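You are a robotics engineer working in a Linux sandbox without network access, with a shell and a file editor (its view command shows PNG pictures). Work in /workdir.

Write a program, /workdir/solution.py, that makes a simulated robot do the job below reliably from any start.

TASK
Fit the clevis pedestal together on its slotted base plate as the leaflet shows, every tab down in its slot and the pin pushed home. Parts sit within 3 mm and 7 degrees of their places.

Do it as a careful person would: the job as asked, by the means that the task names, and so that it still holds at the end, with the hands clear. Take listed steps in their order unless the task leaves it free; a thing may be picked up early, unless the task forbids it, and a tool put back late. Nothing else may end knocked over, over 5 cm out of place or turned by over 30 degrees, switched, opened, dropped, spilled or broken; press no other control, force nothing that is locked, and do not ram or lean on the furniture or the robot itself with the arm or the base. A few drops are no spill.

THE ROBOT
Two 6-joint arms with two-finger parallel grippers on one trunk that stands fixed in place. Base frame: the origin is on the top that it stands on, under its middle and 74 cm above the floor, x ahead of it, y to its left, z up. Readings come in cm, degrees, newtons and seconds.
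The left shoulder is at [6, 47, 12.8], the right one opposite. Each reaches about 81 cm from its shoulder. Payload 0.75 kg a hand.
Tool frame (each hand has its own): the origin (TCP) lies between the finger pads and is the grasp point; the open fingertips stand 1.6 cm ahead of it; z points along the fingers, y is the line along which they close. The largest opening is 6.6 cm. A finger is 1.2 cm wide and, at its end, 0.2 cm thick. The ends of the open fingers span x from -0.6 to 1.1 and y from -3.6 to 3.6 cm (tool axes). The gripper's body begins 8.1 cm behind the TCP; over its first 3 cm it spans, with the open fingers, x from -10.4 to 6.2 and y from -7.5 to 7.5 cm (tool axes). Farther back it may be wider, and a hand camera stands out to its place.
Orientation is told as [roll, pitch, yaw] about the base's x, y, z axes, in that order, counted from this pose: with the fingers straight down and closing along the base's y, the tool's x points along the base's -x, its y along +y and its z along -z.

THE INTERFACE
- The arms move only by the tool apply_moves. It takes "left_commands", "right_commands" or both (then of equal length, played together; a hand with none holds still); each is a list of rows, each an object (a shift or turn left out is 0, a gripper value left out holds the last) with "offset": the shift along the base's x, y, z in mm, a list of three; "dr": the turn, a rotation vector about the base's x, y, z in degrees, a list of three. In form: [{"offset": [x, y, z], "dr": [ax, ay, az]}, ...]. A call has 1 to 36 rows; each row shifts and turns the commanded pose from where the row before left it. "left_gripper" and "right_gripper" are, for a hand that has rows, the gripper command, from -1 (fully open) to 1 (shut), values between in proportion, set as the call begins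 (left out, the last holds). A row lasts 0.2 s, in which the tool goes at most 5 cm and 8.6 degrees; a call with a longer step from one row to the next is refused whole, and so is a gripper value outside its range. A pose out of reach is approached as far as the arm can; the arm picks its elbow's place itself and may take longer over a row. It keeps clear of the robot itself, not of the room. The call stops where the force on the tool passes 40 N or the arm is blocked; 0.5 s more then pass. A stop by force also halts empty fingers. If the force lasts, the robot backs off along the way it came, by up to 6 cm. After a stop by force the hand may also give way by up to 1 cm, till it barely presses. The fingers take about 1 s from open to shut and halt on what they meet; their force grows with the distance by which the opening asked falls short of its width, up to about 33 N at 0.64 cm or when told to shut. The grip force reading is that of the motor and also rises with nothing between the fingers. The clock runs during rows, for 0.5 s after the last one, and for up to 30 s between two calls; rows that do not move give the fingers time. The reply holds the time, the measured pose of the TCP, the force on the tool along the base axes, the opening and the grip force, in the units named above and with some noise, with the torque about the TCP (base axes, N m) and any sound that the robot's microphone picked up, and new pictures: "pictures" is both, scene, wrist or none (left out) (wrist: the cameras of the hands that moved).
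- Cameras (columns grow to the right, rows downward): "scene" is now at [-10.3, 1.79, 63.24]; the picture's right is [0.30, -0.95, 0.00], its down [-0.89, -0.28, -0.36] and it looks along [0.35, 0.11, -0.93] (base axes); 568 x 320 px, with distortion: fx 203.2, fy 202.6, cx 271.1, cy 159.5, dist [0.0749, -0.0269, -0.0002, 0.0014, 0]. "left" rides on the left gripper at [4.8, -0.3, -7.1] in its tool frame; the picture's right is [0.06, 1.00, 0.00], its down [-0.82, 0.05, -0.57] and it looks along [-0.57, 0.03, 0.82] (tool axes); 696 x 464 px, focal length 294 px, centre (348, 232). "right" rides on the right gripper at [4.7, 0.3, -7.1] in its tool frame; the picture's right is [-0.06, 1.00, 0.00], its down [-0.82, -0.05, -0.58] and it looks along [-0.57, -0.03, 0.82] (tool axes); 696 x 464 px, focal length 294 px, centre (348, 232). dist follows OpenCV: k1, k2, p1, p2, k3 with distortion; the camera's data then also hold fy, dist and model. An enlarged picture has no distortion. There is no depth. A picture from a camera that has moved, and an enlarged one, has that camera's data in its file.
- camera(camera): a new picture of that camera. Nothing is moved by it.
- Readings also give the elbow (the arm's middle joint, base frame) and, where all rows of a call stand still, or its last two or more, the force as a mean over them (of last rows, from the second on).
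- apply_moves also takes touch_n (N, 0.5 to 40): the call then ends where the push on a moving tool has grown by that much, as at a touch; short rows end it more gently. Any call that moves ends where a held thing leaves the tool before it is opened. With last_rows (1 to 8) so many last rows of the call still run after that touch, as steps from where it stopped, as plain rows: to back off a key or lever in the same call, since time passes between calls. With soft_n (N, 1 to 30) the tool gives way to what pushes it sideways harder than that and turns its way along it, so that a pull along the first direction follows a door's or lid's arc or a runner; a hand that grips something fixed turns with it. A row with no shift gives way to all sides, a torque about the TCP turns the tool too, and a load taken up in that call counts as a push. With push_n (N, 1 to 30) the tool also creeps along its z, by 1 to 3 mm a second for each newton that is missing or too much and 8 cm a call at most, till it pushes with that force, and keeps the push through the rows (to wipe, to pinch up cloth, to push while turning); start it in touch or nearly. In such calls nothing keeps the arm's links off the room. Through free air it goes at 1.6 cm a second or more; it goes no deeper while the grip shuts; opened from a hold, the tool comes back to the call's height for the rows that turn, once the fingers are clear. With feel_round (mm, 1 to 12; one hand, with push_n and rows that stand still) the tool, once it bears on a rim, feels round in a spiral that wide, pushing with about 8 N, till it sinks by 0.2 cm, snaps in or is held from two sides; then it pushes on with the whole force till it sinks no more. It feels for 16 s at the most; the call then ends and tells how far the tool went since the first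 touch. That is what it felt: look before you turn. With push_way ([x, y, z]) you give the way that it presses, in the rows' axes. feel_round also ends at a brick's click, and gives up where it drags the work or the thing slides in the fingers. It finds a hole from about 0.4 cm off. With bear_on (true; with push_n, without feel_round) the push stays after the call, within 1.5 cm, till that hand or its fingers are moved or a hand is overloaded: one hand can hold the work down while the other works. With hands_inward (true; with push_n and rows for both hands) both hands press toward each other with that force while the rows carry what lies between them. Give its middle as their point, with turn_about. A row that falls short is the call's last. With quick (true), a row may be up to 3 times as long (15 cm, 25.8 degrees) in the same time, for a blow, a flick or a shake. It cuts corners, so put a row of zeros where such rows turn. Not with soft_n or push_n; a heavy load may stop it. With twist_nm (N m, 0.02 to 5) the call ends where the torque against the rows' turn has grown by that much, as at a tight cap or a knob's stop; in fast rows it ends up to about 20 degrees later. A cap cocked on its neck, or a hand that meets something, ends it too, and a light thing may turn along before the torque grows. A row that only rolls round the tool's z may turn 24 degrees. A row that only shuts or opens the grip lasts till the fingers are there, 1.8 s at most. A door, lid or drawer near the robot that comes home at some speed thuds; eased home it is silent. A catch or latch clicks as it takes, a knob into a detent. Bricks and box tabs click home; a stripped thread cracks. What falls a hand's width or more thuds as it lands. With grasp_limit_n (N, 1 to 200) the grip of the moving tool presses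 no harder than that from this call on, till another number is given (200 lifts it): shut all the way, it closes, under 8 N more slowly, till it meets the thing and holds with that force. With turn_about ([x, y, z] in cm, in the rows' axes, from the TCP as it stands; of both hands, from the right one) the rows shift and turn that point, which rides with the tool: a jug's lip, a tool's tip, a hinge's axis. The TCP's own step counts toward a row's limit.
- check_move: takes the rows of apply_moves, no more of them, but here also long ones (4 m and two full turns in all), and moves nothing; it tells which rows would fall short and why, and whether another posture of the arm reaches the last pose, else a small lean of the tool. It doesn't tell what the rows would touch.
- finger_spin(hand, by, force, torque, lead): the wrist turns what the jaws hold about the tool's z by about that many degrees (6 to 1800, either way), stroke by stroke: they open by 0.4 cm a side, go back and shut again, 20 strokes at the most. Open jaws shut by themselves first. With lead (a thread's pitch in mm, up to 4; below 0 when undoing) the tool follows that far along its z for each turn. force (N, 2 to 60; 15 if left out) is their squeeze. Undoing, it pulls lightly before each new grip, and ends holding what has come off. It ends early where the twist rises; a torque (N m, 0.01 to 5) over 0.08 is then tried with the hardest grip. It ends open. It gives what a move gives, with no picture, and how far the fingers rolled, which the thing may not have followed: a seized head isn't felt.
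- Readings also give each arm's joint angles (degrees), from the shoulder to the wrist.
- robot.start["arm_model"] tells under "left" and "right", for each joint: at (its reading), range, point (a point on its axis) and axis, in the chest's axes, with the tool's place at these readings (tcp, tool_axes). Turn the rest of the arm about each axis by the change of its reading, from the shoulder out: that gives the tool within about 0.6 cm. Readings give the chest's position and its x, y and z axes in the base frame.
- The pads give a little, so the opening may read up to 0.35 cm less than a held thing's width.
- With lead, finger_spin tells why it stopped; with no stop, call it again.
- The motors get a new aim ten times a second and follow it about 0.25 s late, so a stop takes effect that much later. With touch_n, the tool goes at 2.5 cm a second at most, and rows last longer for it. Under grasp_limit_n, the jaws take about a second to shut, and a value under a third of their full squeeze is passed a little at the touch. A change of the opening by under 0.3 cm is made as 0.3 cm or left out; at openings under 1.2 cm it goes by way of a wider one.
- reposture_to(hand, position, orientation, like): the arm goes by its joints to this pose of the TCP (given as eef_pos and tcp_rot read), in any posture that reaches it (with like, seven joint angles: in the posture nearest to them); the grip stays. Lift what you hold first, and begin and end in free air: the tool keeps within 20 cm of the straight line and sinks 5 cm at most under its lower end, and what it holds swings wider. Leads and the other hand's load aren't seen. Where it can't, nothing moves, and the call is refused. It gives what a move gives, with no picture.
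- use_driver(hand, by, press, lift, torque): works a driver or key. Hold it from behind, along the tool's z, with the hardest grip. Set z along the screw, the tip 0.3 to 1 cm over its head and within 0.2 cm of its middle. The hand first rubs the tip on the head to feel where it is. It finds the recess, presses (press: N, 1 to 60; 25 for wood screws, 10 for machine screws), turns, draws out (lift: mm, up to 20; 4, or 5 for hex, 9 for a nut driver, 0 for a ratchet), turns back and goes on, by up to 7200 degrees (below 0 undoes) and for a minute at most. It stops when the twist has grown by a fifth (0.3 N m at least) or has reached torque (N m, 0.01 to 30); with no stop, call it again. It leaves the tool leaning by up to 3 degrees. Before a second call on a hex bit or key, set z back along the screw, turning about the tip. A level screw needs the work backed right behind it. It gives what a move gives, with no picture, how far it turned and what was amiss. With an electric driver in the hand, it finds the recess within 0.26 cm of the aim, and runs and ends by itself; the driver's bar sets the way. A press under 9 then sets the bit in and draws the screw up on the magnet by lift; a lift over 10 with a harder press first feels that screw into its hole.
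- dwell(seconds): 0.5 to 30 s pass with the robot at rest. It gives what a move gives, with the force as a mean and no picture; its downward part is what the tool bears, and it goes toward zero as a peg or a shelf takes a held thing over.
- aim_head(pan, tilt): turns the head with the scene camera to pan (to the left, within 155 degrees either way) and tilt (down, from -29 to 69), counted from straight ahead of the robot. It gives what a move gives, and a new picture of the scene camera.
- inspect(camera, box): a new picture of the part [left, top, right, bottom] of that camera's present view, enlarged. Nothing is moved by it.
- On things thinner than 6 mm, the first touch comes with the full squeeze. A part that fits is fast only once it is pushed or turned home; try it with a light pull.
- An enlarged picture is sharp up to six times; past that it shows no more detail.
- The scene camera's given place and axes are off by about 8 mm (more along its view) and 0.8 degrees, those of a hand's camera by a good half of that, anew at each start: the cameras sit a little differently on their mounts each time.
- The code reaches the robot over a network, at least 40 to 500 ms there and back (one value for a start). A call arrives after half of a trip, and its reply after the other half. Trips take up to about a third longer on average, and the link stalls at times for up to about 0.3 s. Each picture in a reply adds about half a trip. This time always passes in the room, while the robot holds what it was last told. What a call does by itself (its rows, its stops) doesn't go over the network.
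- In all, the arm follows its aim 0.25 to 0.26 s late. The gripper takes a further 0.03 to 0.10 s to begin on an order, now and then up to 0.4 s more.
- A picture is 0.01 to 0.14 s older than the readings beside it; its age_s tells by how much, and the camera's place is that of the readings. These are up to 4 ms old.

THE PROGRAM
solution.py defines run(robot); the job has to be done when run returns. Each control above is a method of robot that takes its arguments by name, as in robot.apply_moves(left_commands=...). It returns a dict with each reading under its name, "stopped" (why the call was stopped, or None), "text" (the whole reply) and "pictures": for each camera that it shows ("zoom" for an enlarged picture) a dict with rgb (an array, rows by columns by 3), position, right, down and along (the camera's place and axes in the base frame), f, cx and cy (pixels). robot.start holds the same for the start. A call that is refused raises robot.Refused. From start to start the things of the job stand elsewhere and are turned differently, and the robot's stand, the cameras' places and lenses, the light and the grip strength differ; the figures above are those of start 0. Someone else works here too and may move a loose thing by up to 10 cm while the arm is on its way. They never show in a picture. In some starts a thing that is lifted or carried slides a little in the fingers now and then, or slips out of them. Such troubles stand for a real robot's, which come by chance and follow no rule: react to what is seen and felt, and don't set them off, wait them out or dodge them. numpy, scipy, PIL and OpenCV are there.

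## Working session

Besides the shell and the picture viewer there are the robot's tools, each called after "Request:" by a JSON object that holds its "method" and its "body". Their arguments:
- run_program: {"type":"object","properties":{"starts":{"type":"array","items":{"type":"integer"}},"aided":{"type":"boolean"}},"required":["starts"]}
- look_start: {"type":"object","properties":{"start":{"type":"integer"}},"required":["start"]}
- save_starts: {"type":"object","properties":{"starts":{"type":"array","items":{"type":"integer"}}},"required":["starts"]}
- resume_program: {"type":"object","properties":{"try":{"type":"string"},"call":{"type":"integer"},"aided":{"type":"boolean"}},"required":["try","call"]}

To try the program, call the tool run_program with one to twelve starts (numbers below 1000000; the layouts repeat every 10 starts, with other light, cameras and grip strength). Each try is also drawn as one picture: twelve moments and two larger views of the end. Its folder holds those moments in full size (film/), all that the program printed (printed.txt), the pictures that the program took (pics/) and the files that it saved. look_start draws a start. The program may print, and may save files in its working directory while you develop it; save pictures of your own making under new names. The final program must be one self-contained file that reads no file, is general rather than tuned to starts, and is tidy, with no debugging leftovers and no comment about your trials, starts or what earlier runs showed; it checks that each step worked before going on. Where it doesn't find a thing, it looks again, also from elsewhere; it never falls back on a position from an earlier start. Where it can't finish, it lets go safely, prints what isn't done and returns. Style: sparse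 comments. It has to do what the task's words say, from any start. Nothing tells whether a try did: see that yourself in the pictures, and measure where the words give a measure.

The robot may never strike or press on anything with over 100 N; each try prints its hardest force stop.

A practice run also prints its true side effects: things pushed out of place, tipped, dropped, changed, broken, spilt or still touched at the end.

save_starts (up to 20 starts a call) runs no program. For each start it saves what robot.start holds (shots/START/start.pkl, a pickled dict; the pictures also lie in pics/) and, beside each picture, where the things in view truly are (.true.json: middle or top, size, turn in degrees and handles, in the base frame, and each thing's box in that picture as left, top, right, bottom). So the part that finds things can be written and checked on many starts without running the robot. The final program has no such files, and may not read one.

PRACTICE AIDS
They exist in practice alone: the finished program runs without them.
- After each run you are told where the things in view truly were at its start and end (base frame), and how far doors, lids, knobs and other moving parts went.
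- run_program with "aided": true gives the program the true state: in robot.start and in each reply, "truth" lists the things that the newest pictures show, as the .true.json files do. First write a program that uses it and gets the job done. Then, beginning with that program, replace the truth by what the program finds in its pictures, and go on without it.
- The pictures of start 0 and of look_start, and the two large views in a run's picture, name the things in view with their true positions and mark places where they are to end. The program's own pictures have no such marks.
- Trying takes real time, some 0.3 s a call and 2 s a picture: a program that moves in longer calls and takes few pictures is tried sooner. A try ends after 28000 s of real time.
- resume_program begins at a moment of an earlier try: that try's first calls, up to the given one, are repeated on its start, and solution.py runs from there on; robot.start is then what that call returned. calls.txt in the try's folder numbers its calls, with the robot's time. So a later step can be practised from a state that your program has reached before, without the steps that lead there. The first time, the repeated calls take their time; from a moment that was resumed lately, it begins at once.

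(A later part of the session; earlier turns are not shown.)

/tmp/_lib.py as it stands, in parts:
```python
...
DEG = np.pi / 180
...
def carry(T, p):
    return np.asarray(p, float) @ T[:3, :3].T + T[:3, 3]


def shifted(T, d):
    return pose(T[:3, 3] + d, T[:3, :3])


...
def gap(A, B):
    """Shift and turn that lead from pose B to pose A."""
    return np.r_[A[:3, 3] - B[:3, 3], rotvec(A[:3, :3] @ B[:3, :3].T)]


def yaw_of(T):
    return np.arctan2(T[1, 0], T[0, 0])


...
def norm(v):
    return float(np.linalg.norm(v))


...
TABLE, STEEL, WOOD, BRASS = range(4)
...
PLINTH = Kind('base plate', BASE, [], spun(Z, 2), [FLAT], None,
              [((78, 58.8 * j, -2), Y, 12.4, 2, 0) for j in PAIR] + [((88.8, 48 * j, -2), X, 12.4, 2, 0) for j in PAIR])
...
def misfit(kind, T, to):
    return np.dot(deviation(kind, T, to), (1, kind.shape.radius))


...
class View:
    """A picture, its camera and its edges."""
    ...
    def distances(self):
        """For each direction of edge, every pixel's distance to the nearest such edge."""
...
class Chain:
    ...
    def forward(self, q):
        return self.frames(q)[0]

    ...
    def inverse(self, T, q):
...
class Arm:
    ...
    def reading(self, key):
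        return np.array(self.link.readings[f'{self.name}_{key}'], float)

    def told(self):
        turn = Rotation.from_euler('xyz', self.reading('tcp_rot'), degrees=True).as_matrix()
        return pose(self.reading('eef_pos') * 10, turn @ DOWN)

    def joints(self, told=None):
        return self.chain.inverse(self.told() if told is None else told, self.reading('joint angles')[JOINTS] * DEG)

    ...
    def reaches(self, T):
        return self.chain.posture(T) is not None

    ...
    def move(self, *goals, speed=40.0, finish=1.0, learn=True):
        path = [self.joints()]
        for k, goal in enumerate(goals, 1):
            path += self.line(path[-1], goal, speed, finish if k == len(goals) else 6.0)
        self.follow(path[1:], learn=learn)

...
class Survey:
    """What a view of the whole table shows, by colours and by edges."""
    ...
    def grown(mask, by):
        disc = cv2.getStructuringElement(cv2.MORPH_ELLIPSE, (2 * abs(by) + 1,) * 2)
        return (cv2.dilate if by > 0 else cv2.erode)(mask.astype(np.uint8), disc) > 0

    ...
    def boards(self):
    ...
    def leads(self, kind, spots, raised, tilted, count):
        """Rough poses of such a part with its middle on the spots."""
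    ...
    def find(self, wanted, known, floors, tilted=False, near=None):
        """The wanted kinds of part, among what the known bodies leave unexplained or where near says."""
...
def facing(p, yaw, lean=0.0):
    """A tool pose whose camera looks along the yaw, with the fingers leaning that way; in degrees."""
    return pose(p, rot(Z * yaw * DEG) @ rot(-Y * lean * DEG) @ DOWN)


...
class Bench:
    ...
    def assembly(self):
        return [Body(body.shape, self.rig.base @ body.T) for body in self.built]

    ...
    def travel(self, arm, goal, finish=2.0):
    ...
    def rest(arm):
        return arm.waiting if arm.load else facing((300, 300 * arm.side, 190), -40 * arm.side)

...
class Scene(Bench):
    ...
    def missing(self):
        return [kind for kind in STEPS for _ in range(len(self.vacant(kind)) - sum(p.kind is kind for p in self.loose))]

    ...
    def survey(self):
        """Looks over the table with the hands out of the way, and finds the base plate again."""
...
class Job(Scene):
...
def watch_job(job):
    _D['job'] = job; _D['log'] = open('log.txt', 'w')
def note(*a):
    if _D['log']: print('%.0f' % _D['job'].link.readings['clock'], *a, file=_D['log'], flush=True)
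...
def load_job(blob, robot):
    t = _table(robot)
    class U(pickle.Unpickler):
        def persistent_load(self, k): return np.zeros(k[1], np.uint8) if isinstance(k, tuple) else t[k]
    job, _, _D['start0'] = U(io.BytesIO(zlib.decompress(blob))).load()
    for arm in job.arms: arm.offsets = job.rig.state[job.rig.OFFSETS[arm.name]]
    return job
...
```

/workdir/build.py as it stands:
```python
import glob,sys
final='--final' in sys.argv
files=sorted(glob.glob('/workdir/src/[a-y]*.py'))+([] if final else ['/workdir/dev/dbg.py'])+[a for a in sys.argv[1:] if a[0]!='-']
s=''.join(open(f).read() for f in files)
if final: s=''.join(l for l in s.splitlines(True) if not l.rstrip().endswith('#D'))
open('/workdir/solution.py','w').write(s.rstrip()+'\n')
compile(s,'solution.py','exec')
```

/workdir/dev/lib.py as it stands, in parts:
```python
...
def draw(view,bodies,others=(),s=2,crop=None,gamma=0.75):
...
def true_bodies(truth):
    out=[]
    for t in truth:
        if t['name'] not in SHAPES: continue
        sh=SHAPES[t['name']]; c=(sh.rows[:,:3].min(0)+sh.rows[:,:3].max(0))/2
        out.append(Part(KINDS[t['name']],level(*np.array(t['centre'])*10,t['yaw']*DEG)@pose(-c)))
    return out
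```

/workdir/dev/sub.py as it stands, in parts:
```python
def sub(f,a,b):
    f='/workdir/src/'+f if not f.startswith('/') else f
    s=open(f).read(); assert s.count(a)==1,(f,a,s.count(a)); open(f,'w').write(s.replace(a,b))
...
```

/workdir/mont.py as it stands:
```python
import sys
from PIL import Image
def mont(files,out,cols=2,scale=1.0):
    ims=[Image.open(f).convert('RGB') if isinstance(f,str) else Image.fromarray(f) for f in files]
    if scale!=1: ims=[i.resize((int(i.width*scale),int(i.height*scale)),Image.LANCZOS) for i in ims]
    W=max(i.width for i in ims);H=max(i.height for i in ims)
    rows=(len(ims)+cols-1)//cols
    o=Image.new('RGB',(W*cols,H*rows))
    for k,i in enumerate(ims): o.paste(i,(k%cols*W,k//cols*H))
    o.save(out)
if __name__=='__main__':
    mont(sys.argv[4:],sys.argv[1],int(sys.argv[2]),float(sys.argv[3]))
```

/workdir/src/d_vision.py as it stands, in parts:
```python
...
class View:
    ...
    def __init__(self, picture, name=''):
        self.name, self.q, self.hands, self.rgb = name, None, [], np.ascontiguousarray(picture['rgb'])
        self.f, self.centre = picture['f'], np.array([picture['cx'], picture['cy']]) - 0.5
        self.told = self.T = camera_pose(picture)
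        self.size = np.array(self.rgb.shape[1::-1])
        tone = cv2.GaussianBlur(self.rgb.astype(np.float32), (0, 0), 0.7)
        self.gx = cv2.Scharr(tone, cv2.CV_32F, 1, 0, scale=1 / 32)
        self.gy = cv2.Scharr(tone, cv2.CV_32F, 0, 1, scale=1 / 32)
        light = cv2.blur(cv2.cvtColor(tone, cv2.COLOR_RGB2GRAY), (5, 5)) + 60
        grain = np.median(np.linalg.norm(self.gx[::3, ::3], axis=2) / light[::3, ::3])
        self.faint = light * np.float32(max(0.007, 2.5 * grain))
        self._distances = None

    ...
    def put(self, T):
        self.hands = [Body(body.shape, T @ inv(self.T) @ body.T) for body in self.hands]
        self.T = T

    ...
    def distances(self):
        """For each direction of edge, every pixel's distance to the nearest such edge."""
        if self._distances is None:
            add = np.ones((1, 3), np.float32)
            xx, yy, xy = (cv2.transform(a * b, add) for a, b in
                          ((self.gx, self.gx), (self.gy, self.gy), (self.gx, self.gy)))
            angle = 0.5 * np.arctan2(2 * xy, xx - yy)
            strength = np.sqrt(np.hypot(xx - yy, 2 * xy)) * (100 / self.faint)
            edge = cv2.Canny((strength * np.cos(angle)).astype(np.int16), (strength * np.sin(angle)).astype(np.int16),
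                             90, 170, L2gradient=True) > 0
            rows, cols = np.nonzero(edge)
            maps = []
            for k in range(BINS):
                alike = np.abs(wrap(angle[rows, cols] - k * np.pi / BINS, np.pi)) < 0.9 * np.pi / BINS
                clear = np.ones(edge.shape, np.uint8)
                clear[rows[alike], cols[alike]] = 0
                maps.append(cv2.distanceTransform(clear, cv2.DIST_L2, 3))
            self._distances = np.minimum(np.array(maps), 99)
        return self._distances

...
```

View /workdir/runs/023_start22/d0710_spot.jpg

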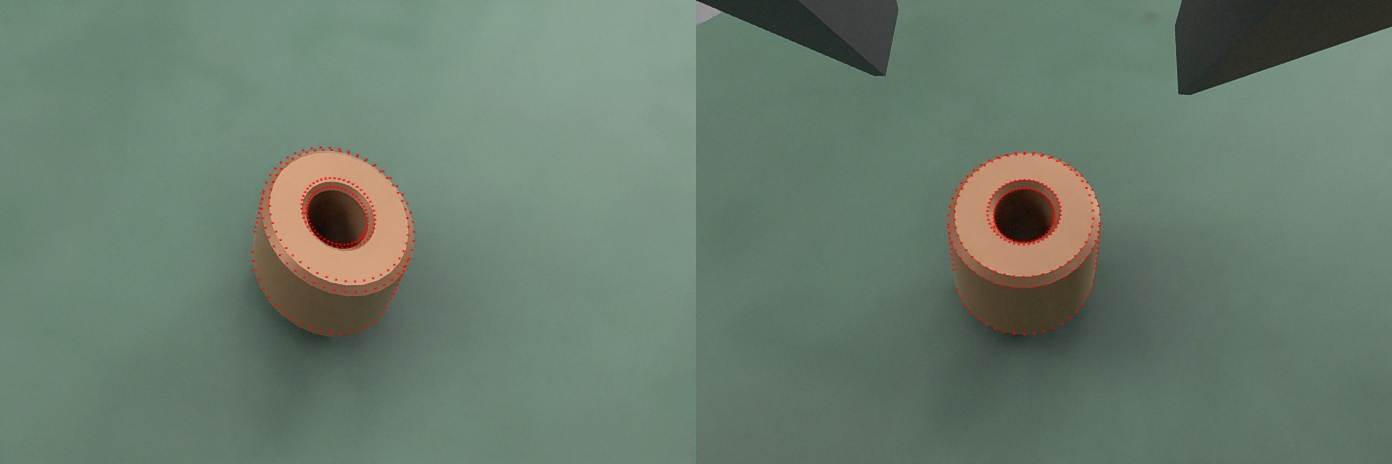

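View /workdir/runs/023_start22/film.png

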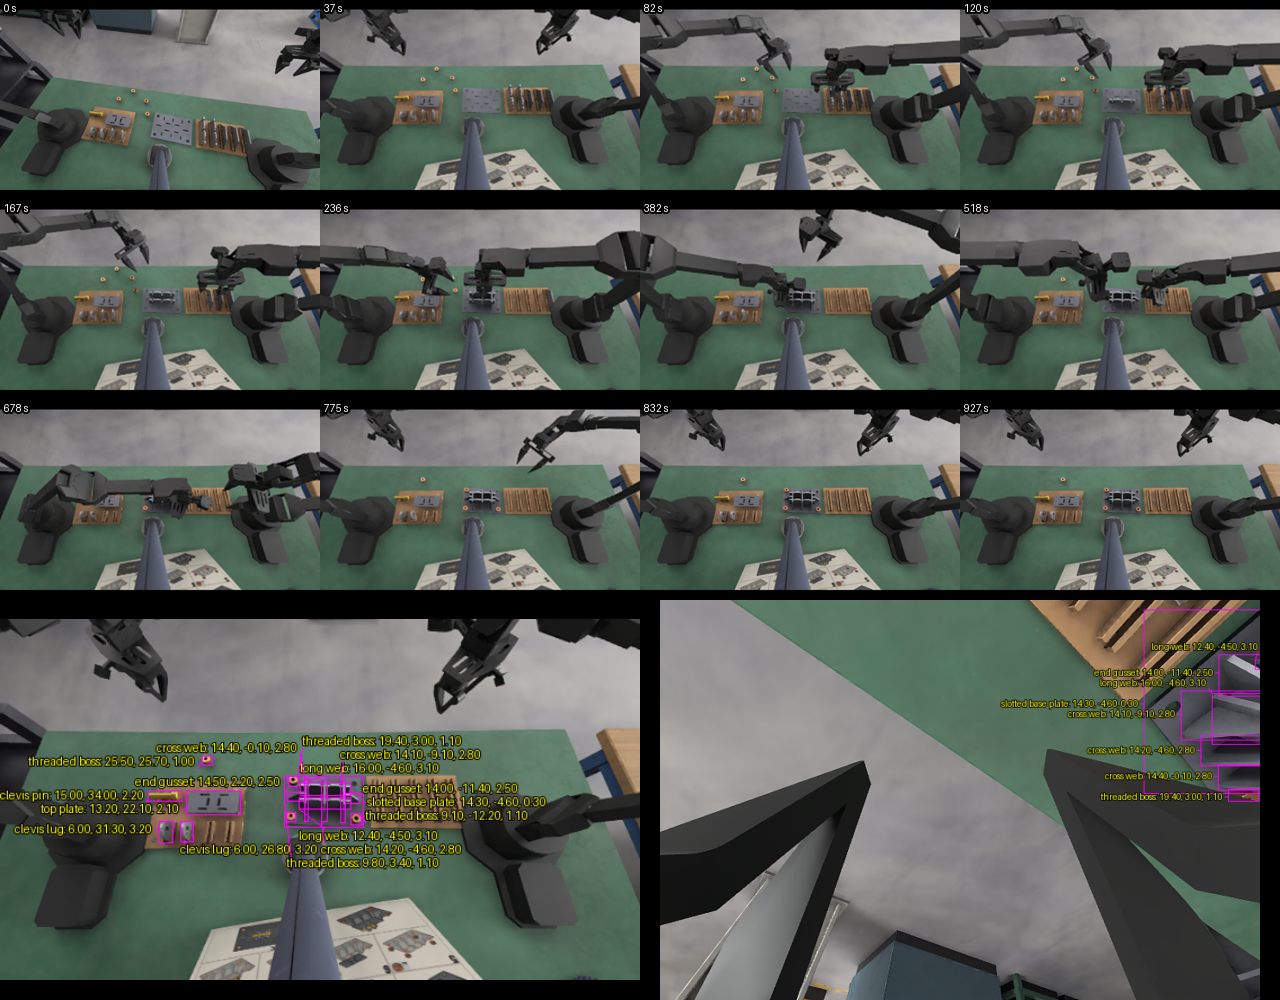

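```bash
cd /workdir && cat >> dev/lib.py <<'EOF'
class Fake:
    class Refused(Exception): pass
    def __init__(s): s.start=pickle.load(open('/workdir/shots/0/start.pkl','rb'))
    def check_move(s,**k): return {'text':''}
def jobat(run,clock):
    f=max(f for f in glob.glob(f'/workdir/runs/{run}/job_*.z') if float(f.split('_')[-2])<=clock)
    return load_job(open(f,'rb').read(),Fake())
def unpack(v):
    T=v['told']; w=View(dict(v,rgb=cv2.imdecode(v['rgb'],1),position=T[:3,3]/10,right=T[:3,0],down=T[:3,1],along=T[:3,2]),v['name']); w.T=v['T']; w.q=v['q']; return w
EOF
cat > /tmp/t.py <<'EOF'
exec(open('/workdir/dev/lib.py').read())
for run in ('023_start22','023_start26'):
  for f in sorted(glob.glob(f'/workdir/runs/{run}/job_*.z')):
    j=load_job(open(f,'rb').read(),Fake())
    print(f[-12:], *[ (a.lag.T/DEG).ravel() for a in j.arms])
EOF
python /tmp/t.py; awk '$1>=659 && $1<691' runs/023_start22/log.txt | grep -v register | cut -c1-250
```

```text
ob_0058_47.z [-0.06 -0.17 -0.86 -0.01  0.19 -0.05  0.29  0.59  0.61  0.09  0.22  0.3 ] [ 0.16 -0.78 -0.34  0.   -0.14  0.23  0.23  0.5   0.44  0.2   0.14  0.26]
ob_0113_70.z [-0.1  -0.83 -0.34  0.32  0.38 -0.07  0.28  0.42  0.58  0.15  0.19  0.3 ] [-0.04 -1.31 -0.24  0.03 -0.36  0.19  0.23  0.62  0.3   0.06  0.    0.21]
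ob_0161_99.z [-0.09 -0.96 -0.17  0.36  0.18 -0.07  0.28  0.5   0.57  0.15  0.09  0.31] [ 0.08 -1.33 -0.62  0.09  0.1  -0.01  0.23  0.56  0.36  0.02  0.03  0.15]
b_0210_128.z [-0.09 -1.1  -0.29  0.07  0.12 -0.    0.28  0.51  0.54  0.14  0.1   0.31] [-0.09 -0.91 -0.88 -0.08  0.43 -0.19  0.22  0.5   0.48  0.07  0.21  0.24]
b_0256_159.z [-0.14 -0.8  -0.49 -0.04  0.1  -0.02  0.29  0.49  0.51  0.14  0.09  0.31] [-0.02 -1.1  -0.75  0.03  0.21 -0.04  0.32  0.3   0.46  0.12  0.17  0.23]
b_0312_211.z [-0.38 -0.61 -0.64 -0.04  0.39  0.11  0.32  0.48  0.49  0.14  0.13  0.3 ] [ 0.04 -1.48 -0.86  0.08  0.23  0.12  0.19  0.33  0.32  0.1   0.04  0.2 ]
b_0386_246.z [-0.02 -1.25 -0.76 -0.17  0.37  0.23  0.23  0.6   0.39  0.14  0.14  0.31] [ 0.09 -1.52 -0.86  0.14 -0.13 -0.11  0.19  0.34  0.32  0.12  0.02  0.24]
b_0455_272.z [-0.01 -1.05 -0.49  0.23 -0.29 -0.13  0.28  0.53  0.45  0.12  0.17  0.37] [ 0.41 -1.59 -0.32 -0.   -0.5  -0.06  0.24  0.59  0.39  0.24  0.05  0.26]
b_0458_273.z [-0.01 -1.05 -0.49  0.23 -0.29 -0.13  0.28  0.53  0.45  0.12  0.17  0.37] [ 0.41 -1.59 -0.32 -0.   -0.5  -0.06  0.24  0.59  0.39  0.24  0.05  0.26]
b_0518_314.z [-0.22 -0.7  -0.71  0.27 -0.03 -0.28  0.29  0.51  0.45  0.14  0.15  0.39] [-0.11 -0.93 -0.41  0.36 -0.33 -0.23  0.16  0.62  0.39  0.15  0.04 -0.01]
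b_0584_351.z [-0.03 -0.84 -1.11  0.01  0.33 -0.36  0.29  0.54  0.42  0.11  0.09  0.44] [-0.15 -0.91 -0.67  0.33  0.07 -0.23  0.17  0.62  0.41  0.15  0.11 -0.01]
b_0636_377.z [ 0.06 -0.83 -1.05  0.15  0.12 -0.57  0.31  0.61  0.33  0.07 -0.02  0.43] [ 0.29 -0.61 -0.73 -0.31  0.02  0.1   0.2   0.58  0.4   0.11  0.16  0.03]
b_0690_406.z [ 0.03 -0.62 -2.73  0.09  1.26 -0.25  0.33  0.63  0.19  0.08  0.06  0.22] [ 0.17 -0.18 -0.49 -0.1  -0.09  0.18  0.21  0.53  0.4   0.12  0.14  0.03]
b_0723_418.z [ 0.22 -0.12 -2.73  0.19  0.01 -0.4   0.24  0.49  0.19  0.07  0.01  0.23] [-0.1  -0.4  -0.41  0.14  0.31 -0.18  0.22  0.5   0.39  0.12  0.08  0.04]
b_0771_447.z [-0.05 -0.42 -2.73 -0.04  0.23  0.18  0.13  0.33  0.19  0.01 -0.11 -0.02] [-0.12 -0.44 -0.58  0.19  0.07 -0.36  0.26  0.5   0.37  0.2   0.09  0.21]
b_0820_476.z [ 0.38 -0.33 -2.73 -0.3  -0.12  0.53  0.16  0.33  0.19  0.07 -0.07  0.24] [ 0.11 -0.72 -0.55  0.04  0.04  0.18  0.29  0.43  0.37  0.22  0.09  0.28]
b_0869_505.z [ 0.14 -0.63 -2.73 -0.22  0.14  0.24  0.16  0.28  0.19  0.03 -0.01  0.09] [ 0.03 -0.75 -0.32  0.19  0.17 -0.08  0.27  0.42  0.37  0.21  0.09  0.31]
ob_0055_47.z [-0.01 -0.55 -0.61  0.11  0.08  0.06  0.32  0.57  0.46  0.11  0.12  0.33] [-0.06 -0.27 -0.75 -0.1   0.26  0.14  0.34  0.59  0.41  0.07 -0.01  0.3 ]
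ob_0107_70.z [ 0.04 -0.95 -0.52  0.17  0.21  0.27  0.34  0.48  0.45  0.12  0.09  0.3 ] [ 0.02 -1.17 -0.49  0.04 -0.08 -0.02  0.39  0.55  0.48  0.08  0.13  0.15]
b_0166_111.z [ 0.09 -1.19 -0.26  0.17 -0.01  0.04  0.31  0.61  0.43  0.12 -0.02  0.19] [ 0.04 -1.34 -0.29  0.13 -0.26 -0.11  0.36  0.63  0.2   0.13 -0.1   0.15]
b_0215_140.z [ 0.26 -1.   -0.46 -0.13 -0.24  0.64  0.33  0.6   0.38  0.1   0.01  0.21] [ 0.12 -0.94 -0.53  0.01 -0.28  0.03  0.34  0.58  0.45  0.09  0.18  0.27]
b_0264_171.z [ 0.25 -0.67 -0.37  0.34 -0.33  0.16  0.33  0.59  0.4   0.12 -0.01  0.35] [ 0.04 -1.08 -0.88  0.16 -0.15 -0.07  0.28  0.47  0.43  0.12  0.17  0.26]
b_0328_215.z [ 0.1  -0.64 -0.33  0.38 -0.1   0.02  0.35  0.59  0.4   0.13  0.01  0.36] [ 0.17 -1.43 -0.77  0.08  0.22  0.1   0.33  0.54  0.48 -0.05  0.2   0.06]
b_0381_243.z [ 0.02 -0.59 -0.9   0.12 -0.02 -0.02  0.27  0.37  0.47  0.12  0.08  0.07] [ 0.26 -0.91 -0.42 -0.33 -0.26  0.23  0.38  0.5   0.47 -0.03  0.2   0.13]
b_0451_273.z [ 0.15 -1.53 -0.86 -0.25 -0.39  0.61  0.35  0.66  0.37  0.18  0.14  0.34] [ 0.16 -1.34 -0.59  0.27 -0.29  0.01  0.34  0.53  0.36  0.21  0.27  0.28]
b_0497_308.z [ 0.09 -0.93 -0.3  -0.12 -0.33  0.01  0.37  0.58  0.34  0.17  0.18  0.38] [-0.05 -0.91 -0.49 -0.54  0.22  0.69  0.36  0.58  0.38  0.07  0.13  0.22]
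b_0543_336.z [ 0.05 -0.97 -0.75  0.15  0.23  0.21  0.3   0.65  0.46  0.12  0.08  0.28] [-0.25 -0.84 -0.93 -0.03  0.29 -0.    0.33  0.59  0.42  0.05  0.13  0.2 ]
b_0590_364.z [-0.01 -1.07 -0.74 -0.1   0.15  0.08  0.32  0.64  0.37  0.11  0.11  0.27] [-0.1  -0.93 -0.69  0.25  0.08 -0.17  0.31  0.59  0.4   0.11  0.12  0.23]
b_0616_376.z [ 0.44 -0.69 -0.49  0.01  0.12  0.25  0.33  0.59  0.35  0.15  0.07  0.5 ] [ 0.17 -0.14 -0.6   0.29  0.01  0.25  0.29  0.48  0.41  0.11  0.13  0.22]
b_0681_421.z [-0.02 -1.55 -0.87  0.07  0.14  0.01  0.35  0.69  0.16  0.09  0.08  0.36] [ 0.3  -0.38 -0.46 -0.08 -0.15  0.33  0.31  0.43  0.43  0.16  0.15  0.2 ]
b_0746_458.z [-0.   -1.11 -1.78  0.01  0.82  0.28  0.21  0.63  0.37  0.14  0.11  0.17] [-0.15 -0.55 -0.55  0.14  0.28 -0.18  0.38  0.41  0.43  0.16  0.13  0.22]
b_0802_493.z [ 0.12 -1.12 -1.36  0.06  0.68  0.28  0.33  0.79  0.3   0.2  -0.    0.38] [-0.17 -0.42 -0.94  0.29  0.17 -0.13  0.38  0.41  0.5   0.14  0.11  0.23]
b_0828_506.z [-0.25 -0.32 -0.77  0.13  0.26  0.01  0.25  0.54  0.29  0.14  0.01  0.49] [-0.03 -0.39 -0.71  0.43 -0.05 -0.23  0.38  0.41  0.53  0.16  0.15  0.23]
b_0899_553.z [ 0.02 -1.28 -0.84 -0.03  0.25  0.2   0.26  0.35  0.34  0.03  0.06  0.31] [-0.15 -0.78 -0.42  0.49 -0.01 -0.43  0.35  0.38  0.56  0.27  0.13  0.32]
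b_0943_579.z [-0.04 -0.69 -1.57  0.07  0.49 -0.06  0.35  0.35  0.42  0.07  0.12  0.32] [-0.13 -0.65 -0.4   0.23 -0.1  -0.54  0.34  0.32  0.56  0.24  0.1   0.34]
b_1049_670.z [-0.01 -0.76 -1.37  0.17  0.22 -0.01  0.35  0.63  0.41 -0.06  0.15  0.15] [ 0.03 -0.46 -0.57 -0.25 -0.08 -0.09  0.36  0.31  0.56  0.34  0.09  0.44]
659   grasp left 20.6 32.9 [-0.22  0.29 -0.02 -0.09 -0.03 -0.15]
672   look [0.8  0.78] 251 [-0.1  -0.68  0.03 -0.34 -0.27 -0.02] base [146.06 -46.67  87.53]
675     at [-0.28 -1.49 13.81 -0.32  0.25 -0.08] [ 0.  -1.6  0.6]
676     at [ 1.83  0.09 11.92  0.2  -0.26  0.25] [-0.7  3.2  0.9]
678     at [-0.19 -0.82 10.62 -0.12  0.21 -0.2 ] [-1.3  7.3 -0.5]
679     at [-1.22 -0.96 10.02 -0.11  0.31 -0.2 ] [ 0.8 -2.6  0.1]
680     at [ 2.07 -0.36  6.3   0.04 -0.54  0.17] [-0.1 -2.6  0.4]
682     at [-2.6  -1.04 12.23 -0.16  0.52 -0.19] [ 0.8 -3.6 -0.6]
683     at [ 1.34  0.1   4.71  0.   -0.23  0.29] [ 1.7 -7.5 -0.7]
685     at [ 0.12  0.42  2.12 -0.04  0.09  0.21] [-0.7  4.9  0.2]
686     at [-0.06  0.34 -0.08  0.05  0.07  0.1 ] [-0.8  2.8  5.3]
690   examine [0.83 0.87] 267 [0.28 0.15]
690 == threaded boss | l tip[-1.  0.  5.] at[256. 254.  26.] z[ 0.16 -0.21 -0.97] face-52 | l tip[-1.  0.  5.] at[ 190. -126.   27.] z[ 0.12 -0.23 -0.97] face-62
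```

```bash
cd /workdir && cat > dev/x_far.py <<'EOF'
def run(robot):
    job = Job(robot); watch_job(job)
    arm = job.arms[0]
    print(arm.chain.limits.T/DEG, arm.chain.span)
    job.travel(arm, job.rest(arm))
    arm.lag[:, 1] = 0
    for z in (90,):
      for y in [0, -40, -60, -80, -90, -100, -105, -110, -115, -120,-125, -120, -115, -110, -105, -100, -90, -80, -60]:
        T = facing((150, y-50, z), -80, 15)
        if not arm.reaches(T): continue
        arm.move(T, speed=30 if y == 0 else 3, finish=1, learn=False)
        q = arm.joints(); qa = arm.chain.inverse(arm.aim, q)
        s = norm(carry(arm.aim, arm.chain.wrist) - arm.chain.shoulder) / arm.chain.span
        print(y, '%.3f' % s, (qa-q)[[1,2,4]]/DEG, q[[1,2,4]]/DEG, arm.reading('joint angles')[[1,3,5]], gap(arm.aim, arm.told())[:3])
EOF
python build.py dev/x_far.py
```

```text
(no output)
```

Request:
{"method": "run_program", "body": {"starts": [22], "aided": true}}

```text
start 22: the program ran to its end; ended at 37 s after 12 calls; force stops 0; side effects: none; picture: runs/024_start22/film.png
truly, at the start (base frame, cm): slotted base plate middle [14.3, -4.5, 0.3], turned 88.0 degrees; long web middle [14.0, -18.0, 3.7], turned -180.0 degrees; end gusset middle [6.0, 17.7, 3.1], turned 180.0 degrees; clevis lug middle [6.0, 26.8, 3.2], turned -180.0 degrees; long web middle [14.0, -22.5, 3.7], turned -180.0 degrees; end gusset middle [6.0, 22.2, 3.1], turned 180.0 degrees; clevis lug middle [6.0, 31.3, 3.2], turned -180.0 degrees; cross web middle [14.0, -27.0, 3.4], turned -180.0 degrees; cross web middle [14.0, -31.5, 3.4], turned -180.0 degrees; cross web middle [14.0, -36.0, 3.4], turned -180.0 degrees; threaded boss middle [19.2, 8.7, 1.0], turned 89.0 degrees; threaded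 boss middle [26.5, 10.7, 1.0], turned 106.0 degrees; threaded boss middle [31.9, 19.2, 1.0], turned 102.0 degrees; threaded boss middle [25.5, 25.7, 1.0], turned 127.0 degrees; top plate middle [13.2, 22.1, 2.1], turned 89.0 degrees; clevis pin middle [15.0, 34.0, 2.2], turned 90.0 degrees
truly, at the end (base frame, cm): slotted base plate middle [14.3, -4.5, 0.3], turned 88.0 degrees; long web middle [14.0, -18.0, 3.7], turned -180.0 degrees; end gusset middle [6.0, 17.7, 3.1], turned 180.0 degrees; clevis lug middle [6.0, 26.8, 3.2], turned -180.0 degrees; long web middle [14.0, -22.5, 3.7], turned -180.0 degrees; end gusset middle [6.0, 22.2, 3.1], turned 180.0 degrees; clevis lug middle [6.0, 31.3, 3.2], turned -180.0 degrees; cross web middle [14.0, -27.0, 3.4], turned -180.0 degrees; cross web middle [14.0, -31.5, 3.4], turned -180.0 degrees; cross web middle [14.0, -36.0, 3.4], turned -180.0 degrees; threaded boss middle [19.2, 8.7, 1.0], turned 89.0 degrees; threaded boss middle [26.5, 10.7, 1.0], turned 106.0 degrees; threaded boss middle [31.9, 19.2, 1.0], turned 102.0 degrees; top plate middle [13.2, 22.1, 2.1], turned 89.0 degrees; clevis pin middle [15.0, 34.0, 2.2], turned 90.0 degrees; leaflet middle [-20.9, -2.8, 13.3], turned 98.0 degrees
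[[-175. -104.    2. -175. -105. -175.]
 [ 175.   70.  178.  175.  126.  175.]] 605.8951663427697
0 0.830 [-0.65 -0.72 -0.29] [26.67 79.78 58.59] [26.6 79.9 58.6] [-2.21 -5.24 10.6 ]
-40 0.891 [-0.76 -0.67 -0.24] [34.96 65.79 64.3 ] [35.  65.7 64.4] [-1.89 -4.4  11.88]
-60 0.922 [-0.73 -0.77 -0.16] [39.68 57.47 67.91] [39.7 57.4 68. ] [-2.28 -4.38 12.41]
-80 0.953 [-0.82 -0.79 -0.26] [45.39 47.21 72.66] [45.3 47.3 72.6] [-1.78 -4.39 13.82]
-90 0.969 [-0.63 -0.94 -0.2 ] [48.63 40.95 75.58] [48.6 41.  75.5] [-2.13 -4.41 12.77]
-100 0.984 [-1.15 -0.14 -0.58] [53.48 31.9  79.87] [53.3 32.3 79.6] [-3.29 -3.47 14.01]
-100 0.984 [-1.34  0.33 -0.86] [53.67 31.43 80.16] [53.5 31.6 80. ] [-2.59 -3.07 13.41]
-90 0.969 [-3.01  1.18 -1.04] [51.01 38.82 76.42] [50.9 39.  76.4] [-1.23 -1.81 26.17]
-80 0.953 [-2.32  0.03 -0.68] [46.89 46.39 73.08] [46.9 46.4 73.1] [ 1.42 -3.49 25.02]
-60 0.922 [-2.3   0.08 -0.54] [41.24 56.62 68.29] [41.2 56.6 68.3] [ 1.52 -2.78 23.61]
```

```bash
cd /workdir && grep -v register runs/023_start26/log.txt | grep -B6 -A8 "missed" | cut -c1-250; cat runs/023_start23/log.txt | cut -c1-200; ls runs/023_start23; cat > /tmp/t.py <<'EOF'
exec(open('/workdir/dev/lib.py').read())
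d=pickle.load(open(glob.glob('/workdir/runs/023_start23/pan*.pkl')[0],'rb'))
v=unpack(d['views'][0]); s=Survey(v)
pal=np.array([[0,120,0],[120,120,255],[200,120,40],[255,255,0]],np.uint8)
a=v.rgb[::2,::2]; cv2.imwrite('/tmp/a.png',np.vstack([a,pal[s.hue]])[...,::-1])
EOF
python /tmp/t.py
```

```text
587     at [-0.65  0.01 -0.07  0.06  0.1  -0.03] [-1.   2.7  0.8]
590   examine [0.71 0.86] 215 [0.55 0.95]
590 == threaded boss | l tip[-1.  0.  5.] at[286. 268.  26.] z[ 0.09 -0.09 -0.99] face-45 | l tip[-1.  0.  5.] at[ 129. -104.   27.] z[-0.02 -0.13 -0.99] face-99
604   spot 0.86 205 [ 3.15  0.62 -0.96  0.34 -0.23 -0.08] [-0. -0. -0.]
607   spot 0.87 201 [ 3.07  0.4  -0.74  0.48 -0.15  0.66] [-0.18  0.04  0.56]
613   grasp left 0.0 23.3 [ 0.32 -0.22  0.53  0.16  0.2   0.02]
616 TROUBLE the fingers missed the threaded boss
626 search ['threaded boss']
626 == threaded boss | l tip[1. 0. 5.] at[364. 205.  26.] z[ 0.09 -0.09 -0.99] face-45 | l tip[1. 0. 5.] at[ 129. -104.   27.] z[-0.02 -0.13 -0.99] face-99
642   spot 0.88 209 [ 0.03  0.69 -1.19  0.59 -0.33  1.24] [ 0.   -0.01 -0.01]
645   spot 0.88 201 [-0.02  0.62 -0.89  0.46 -0.08  3.62] [ 0.   -0.06  0.1 ]
651   grasp left 20.4 30.9 [ 0.09 -0.06 -0.22  0.09 -0.29 -0.14]
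664   look [0.79 0.8 ] 254 [ 0.46  0.06 -0.55  0.05 -0.35  0.21] base [168.96 -20.34  96.17]
666     at [ 0.79  0.94 15.25 -0.01 -0.02 -0.24] [ 0.4 -1.2  1.2]
667     at [-2.63  0.2  12.78 -0.22  0.42  0.2 ] [ 0.1 -2.2  0.6]
10    register scene 0.52 8 [ 0.9  -0.57 -0.13 -0.01 -0.02  0.07]
10    register scene 0.22 33 [ 0.03 -0.06 -0.16 -0.12 -0.01  0.16]
10    register scene 0.63 9 [ 0.33 -0.14  0.05 -0.02  0.1  -0.25]
10    register scene 0.26 41 [-0.08  0.17  0.4   0.08  0.19  0.32]
10    register scene 0.27 6 [ 0.    0.22  0.15  0.22  0.08 -1.38]
calls.txt
film
film.png
log.txt
pan0010.pkl
pics
printed.txt
solution.py
```

View /tmp/a.png

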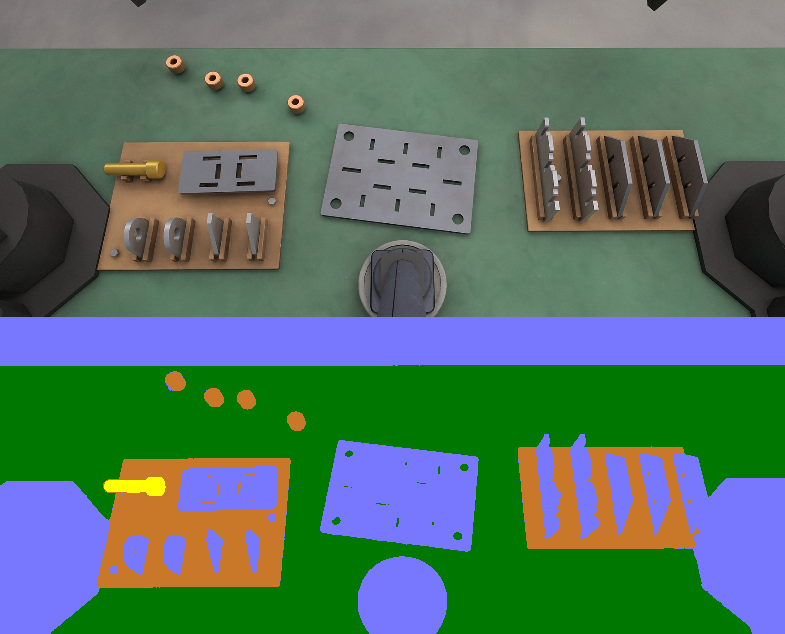

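```bash
cd /workdir && cat > /tmp/t.py <<'EOF'
exec(open('/workdir/dev/lib.py').read())
d=pickle.load(open(glob.glob('/workdir/runs/023_start23/pan*.pkl')[0],'rb'))
v=unpack(d['views'][0]); s=survey=Survey(v); job=load_job(d['job'],Fake())
print([t for t in d['truth'] if 'base' in t['name']])
steel = survey.grown(survey.grown(survey.hue == STEEL, 4), -22) & survey.table
L=survey.leads(PLINTH, steel, np.zeros_like(steel), False, 12)
for l in L: print(l.at, yaw_of(l.T)/DEG)
cv2.imwrite('/tmp/a.png',np.vstack([cv2.resize(draw(v,L[:4],s=1),steel.shape[::-1]),np.dstack([steel*255]*3).astype(np.uint8)])[...,::-1])
EOF
python /tmp/t.py
```

```text
[{'name': 'slotted base plate', 'centre': [14.4, 0.1, 0.3], 'size': [19.0, 13.0, 0.6], 'yaw': 82.0, 'tilt': 0, 'foot_top_z': [0.0, 0.6]}]
[ 54.14 484.87   6.  ] 86.08695652173913
[  49.3  -456.54    6.  ] 115.82608695652173
[ 44.16 484.77   6.  ] 50.086956521739125
[  61.13 -455.75    6.  ] 117.39130434782608
[ 67.01 494.64   6.  ] 10.956521739130434
[  74.42 -428.57    6.  ] 4.695652173913042
[  79.6  -461.04    6.  ] 20.34782608695652
[  50.57 -453.26    6.  ] 133.04347826086956
[  63.57 -425.9     6.  ] 20.34782608695652
[ 67.38 483.31   6.  ] 84.52173913043478
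[  53.29 -456.14    6.  ] 104.86956521739131
[  67.78 -436.08    6.  ] 0.0
```

View /tmp/a.png

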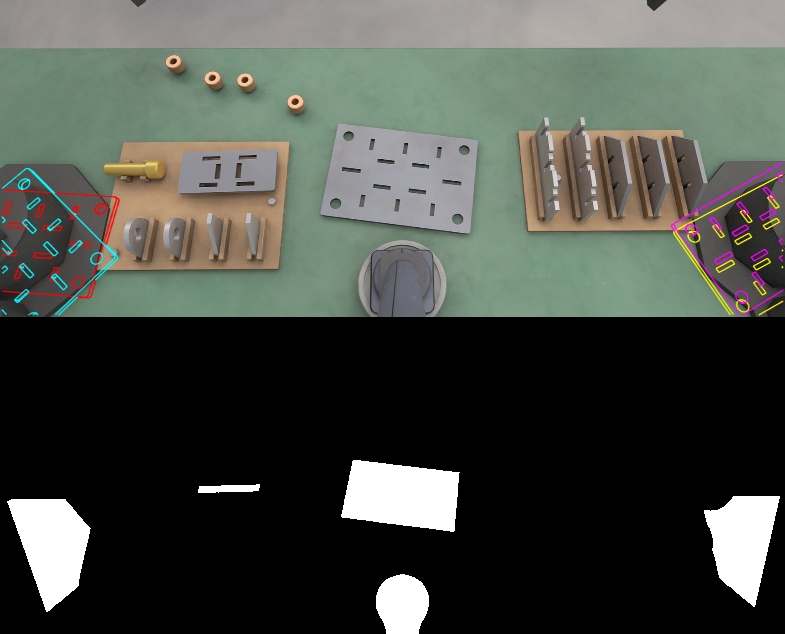

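```bash
cd /workdir && cat > /tmp/t.py <<'EOF'
exec(open('/workdir/dev/lib.py').read())
for f in sorted(glob.glob('/workdir/runs/023_start2*/pan00*.pkl')):
    d=pickle.load(open(f,'rb')); v=unpack(d['views'][0])
    light=cv2.blur(cv2.cvtColor(v.rgb,cv2.COLOR_RGB2GRAY),(5,5)); g=np.linalg.norm(v.gx,axis=2)
    print(f[-16:], 'faint/light %.4f'%np.median(v.faint/(light+60.)), np.array([np.percentile(g[(light//20==b)],40) if (light//20==b).sum()>500 else np.nan for b in range(10)]))
    if '23/' in f: cv2.imwrite('/tmp/a.png',(v.distances().min(0)>0).astype(np.uint8)*255)
EOF
python /tmp/t.py
```

```text
rt20/pan0064.pkl faint/light 0.0138 [0.78 0.84 0.99 1.06 1.27 0.73 0.72 0.7  0.69 1.42]
rt21/pan0054.pkl faint/light 0.0073 [0.43 0.42 0.5  0.85 0.47 0.36 0.34 0.3  1.39 0.88]
rt22/pan0058.pkl faint/light 0.0127 [0.69 0.83 0.85 0.93 0.78 0.62 0.63 0.63 0.61 1.31]
rt23/pan0010.pkl faint/light 0.0117 [0.71 0.68 0.82 0.99 0.81 0.6  0.59 0.57 2.32 1.26]
rt24/pan0056.pkl faint/light 0.0095 [0.55 0.58 0.81 0.72 1.22 0.65 0.52 0.52 0.5  0.47]
rt25/pan0056.pkl faint/light 0.0072 [0.64 0.41 0.6  0.56 1.17 0.49 0.39 0.37 0.33 4.22]
rt26/pan0055.pkl faint/light 0.0080 [0.55 0.41 1.02 0.49 1.43 0.45 0.4  0.38 2.24 1.23]
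rt27/pan0053.pkl faint/light 0.0148 [0.82 0.89 1.02 1.12 1.17 0.77 0.76 0.75 0.75 1.62]
rt28/pan0054.pkl faint/light 0.0107 [0.67 0.66 0.76 0.84 0.84 0.55 0.54 0.51 0.6  1.19]
rt29/pan0054.pkl faint/light 0.0070 [0.51 0.39 0.51 0.49 0.85 0.36 0.34 0.32 2.79 1.05]
```

View /tmp/a.png

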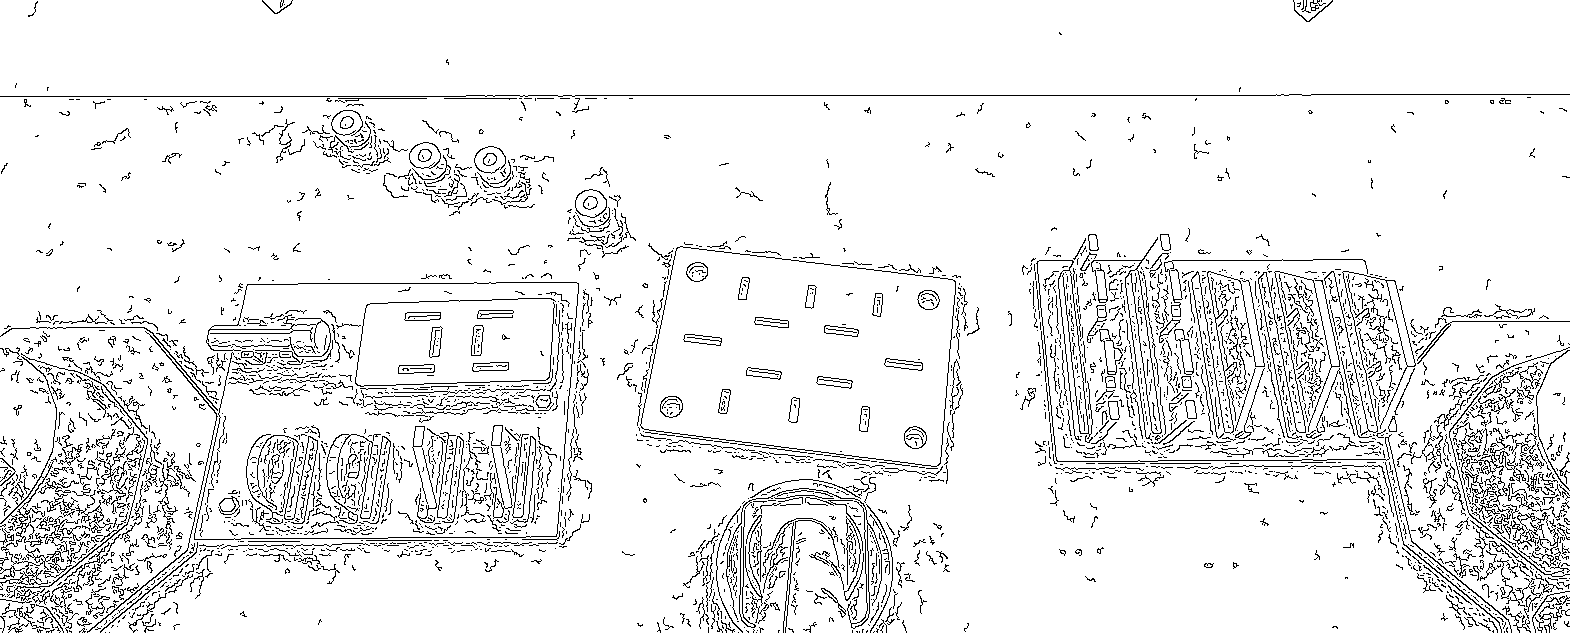

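```bash
cd /workdir && cp -r src /tmp/src_0530 && cat > dev/t_survey.py <<'EOF'
exec(open('/workdir/dev/lib.py').read())
for f in sorted(glob.glob(sys.argv[1] if len(sys.argv)>1 else '/workdir/runs/023_start2*/pan00*.pkl')):
    d=pickle.load(open(f,'rb')); v=unpack(d['views'][0]); job=load_job(d['job'],Fake()); t0=time.time()
    s=survey=Survey(v); truth=true_bodies(d['truth'])
    steel = survey.grown(survey.grown(survey.hue == STEEL, 4), -22) & survey.table
    L=survey.leads(PLINTH, steel, np.zeros_like(steel), False, 5)
    tb=[t for t in truth if t.kind is PLINTH][0]
    rank=[i for i,l in enumerate(L) if misfit(PLINTH,l.T,tb.T)<25]
    if '23/' in f: cv2.imwrite('/tmp/a.png',(v.distances().min(0)>0).astype(np.uint8)*255); job.rig.put(L[0].T)
    job.loose=[]; boards=s.boards()
    found=s.find(job.missing(), job.assembly()+[job.trunk], boards)
    errs=[min([misfit(p.kind,p.T,t.T) for t in truth if t.kind is p.kind]+[99]) for p in found]
    print(f[-16:],rank,len(found),'%.1f'%max(errs),'min share %.2f'%min(p.note[0] for p in found),'mean %.3f'%np.mean([p.note[0] for p in found]),'%.1fs'%(time.time()-t0))
EOF
python dev/t_survey.py
cat > /tmp/e.py <<'EOF'
exec(open('/workdir/dev/sub.py').read())
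sub('d_vision.py','''        grain = np.median(np.linalg.norm(self.gx[::3, ::3], axis=2) / light[::3, ::3])
        self.faint = light * np.float32(max(0.007, 2.5 * grain))
''','''        self.faint = np.maximum(0.007 * light, 2.5 * np.median(np.linalg.norm(self.gx[::3, ::3], axis=2)))
''')
sub('d_vision.py','''            strength = np.sqrt(np.hypot(xx - yy, 2 * xy)) * (100 / self.faint)
''','''            shading = cv2.transform(sum(cv2.GaussianBlur(g, (0, 0), 3) ** 2 for g in (self.gx, self.gy)), add)
            strength = (np.hypot(xx - yy, 2 * xy) ** 0.5 - shading ** 0.5).clip(0) * (120 / self.faint)
''')
EOF
cat dev/sub.py; python /tmp/e.py; python dev/t_survey.py
```

```text
rt20/pan0064.pkl [0] 15 7.9 min share 0.72 mean 0.782 15.9s
rt21/pan0054.pkl [0, 1, 2, 3] 15 4.1 min share 0.72 mean 0.813 14.5s
rt22/pan0058.pkl [0] 15 4.5 min share 0.72 mean 0.782 14.9s
rt23/pan0010.pkl [] 15 22.1 min share 0.48 mean 0.723 23.5s
rt24/pan0056.pkl [0, 1, 2] 15 4.9 min share 0.73 mean 0.787 16.4s
rt25/pan0056.pkl [0, 1, 2] 15 7.7 min share 0.71 mean 0.795 15.6s
rt26/pan0055.pkl [0, 1, 2, 3] 15 4.9 min share 0.57 mean 0.784 15.1s
rt27/pan0053.pkl [0, 1] 15 6.4 min share 0.72 mean 0.801 13.6s
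rt28/pan0054.pkl [0, 1, 2, 3] 15 6.0 min share 0.72 mean 0.795 16.4s
rt29/pan0054.pkl [0, 1, 2, 4] 15 10.5 min share 0.73 mean 0.824 17.1s
def sub(f,a,b):
    f='/workdir/src/'+f if not f.startswith('/') else f
    s=open(f).read(); assert s.count(a)==1,(f,a,s.count(a)); open(f,'w').write(s.replace(a,b))
def cut(f,a,z,b):
    "replace from marker a up to (not including) marker z (None: end) by b"
    f='/workdir/src/'+f if not f.startswith('/') else f
    s=open(f).read(); assert s.count(a)==1,(f,a,s.count(a)); i=s.index(a); j=len(s) if z is None else s.index(z,i+1); open(f,'w').write(s[:i]+b+s[j:])
rt20/pan0064.pkl [0, 1, 2, 4] 15 7.9 min share 0.72 mean 0.781 15.0s
rt21/pan0054.pkl [0, 1, 2, 3] 15 4.1 min share 0.72 mean 0.813 14.5s
rt22/pan0058.pkl [0, 1, 2, 4] 15 4.5 min share 0.72 mean 0.781 14.6s
rt23/pan0010.pkl [0, 1, 3, 4] 15 22.1 min share 0.48 mean 0.724 15.8s
rt24/pan0056.pkl [0, 1, 2] 15 4.9 min share 0.73 mean 0.787 16.3s
rt25/pan0056.pkl [0, 1, 2] 15 7.7 min share 0.71 mean 0.795 15.1s
rt26/pan0055.pkl [0, 1, 2, 3, 4] 15 4.9 min share 0.57 mean 0.784 16.4s
rt27/pan0053.pkl [0, 1, 2, 3] 15 6.4 min share 0.72 mean 0.799 17.0s
rt28/pan0054.pkl [0, 1, 2, 3] 15 6.0 min share 0.72 mean 0.795 17.2s
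rt29/pan0054.pkl [0, 1, 2, 3] 15 10.5 min share 0.73 mean 0.823 17.7s
```

View /tmp/a.png

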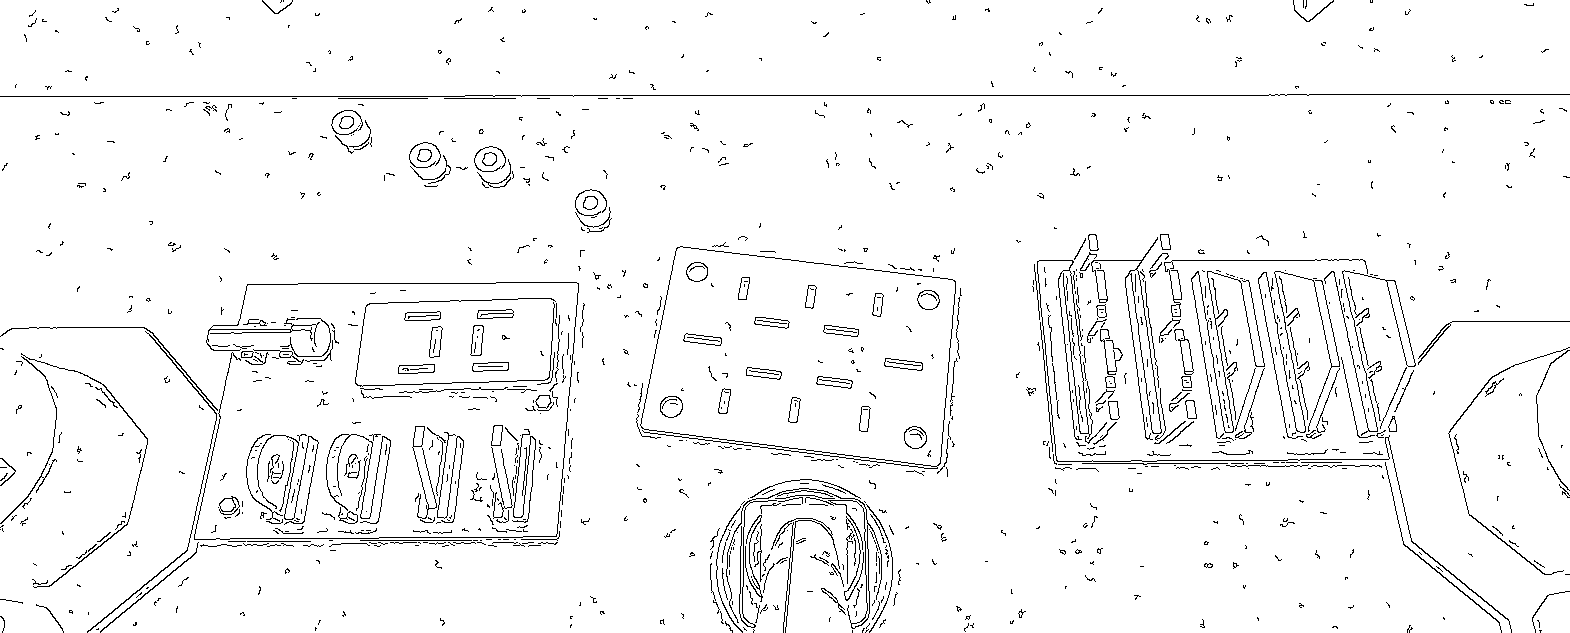

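```bash
cd /workdir && cat > /tmp/e.py <<'EOF'
exec(open('/workdir/dev/sub.py').read())
sub('d_vision.py','0.007 * light, 2.5 *','0.007 * light, 2.7 *')
sub('d_vision.py','(120 / self.faint)','(110 / self.faint)')
EOF
python /tmp/e.py; cat > dev/x_far.py <<'EOF'
def run(robot):
    job = Job(robot); watch_job(job)
    arm = job.arms[0]
    job.travel(arm, job.rest(arm))
    F = arm.follow
    def follow(path, **k):
        F(path, **k)
        q = arm.joints(); qa = arm.chain.inverse(arm.aim, q); I = [1, 2, 4]
        note('drift', arm.drift[I], 'cmd-meas', (qa - q)[I] / DEG, 'short', (path[-1] - q)[I] / DEG, 'rd', (arm.reading('joint angles')[[1,3,5]] - q[I] / DEG), 'lag', arm.lag[I].T.ravel() / DEG, 'err', gap(arm.T, arm.chain.forward(path[-1]))[:3])
    arm.follow = follow
    for y in (-123, -90, -130, -123):
        arm.move(facing((200, 50, 140), -70, 7))
        T = facing((95, y, 57), -108, 7)
        note('stretch', norm(carry(T, arm.chain.wrist) - arm.chain.shoulder) / arm.chain.span)
        arm.move(shifted(T, 50 * Z), shifted(T, 21.5 * Z), speed=28, finish=2)
        for out in (10, 7, 5, 4, 3.2, 2.5, 1.8):
            arm.move(shifted(T, (5.5 + out) * Z), speed=2, finish=0.5)
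EOF
python build.py dev/x_far.py
```

```text
(no output)
```

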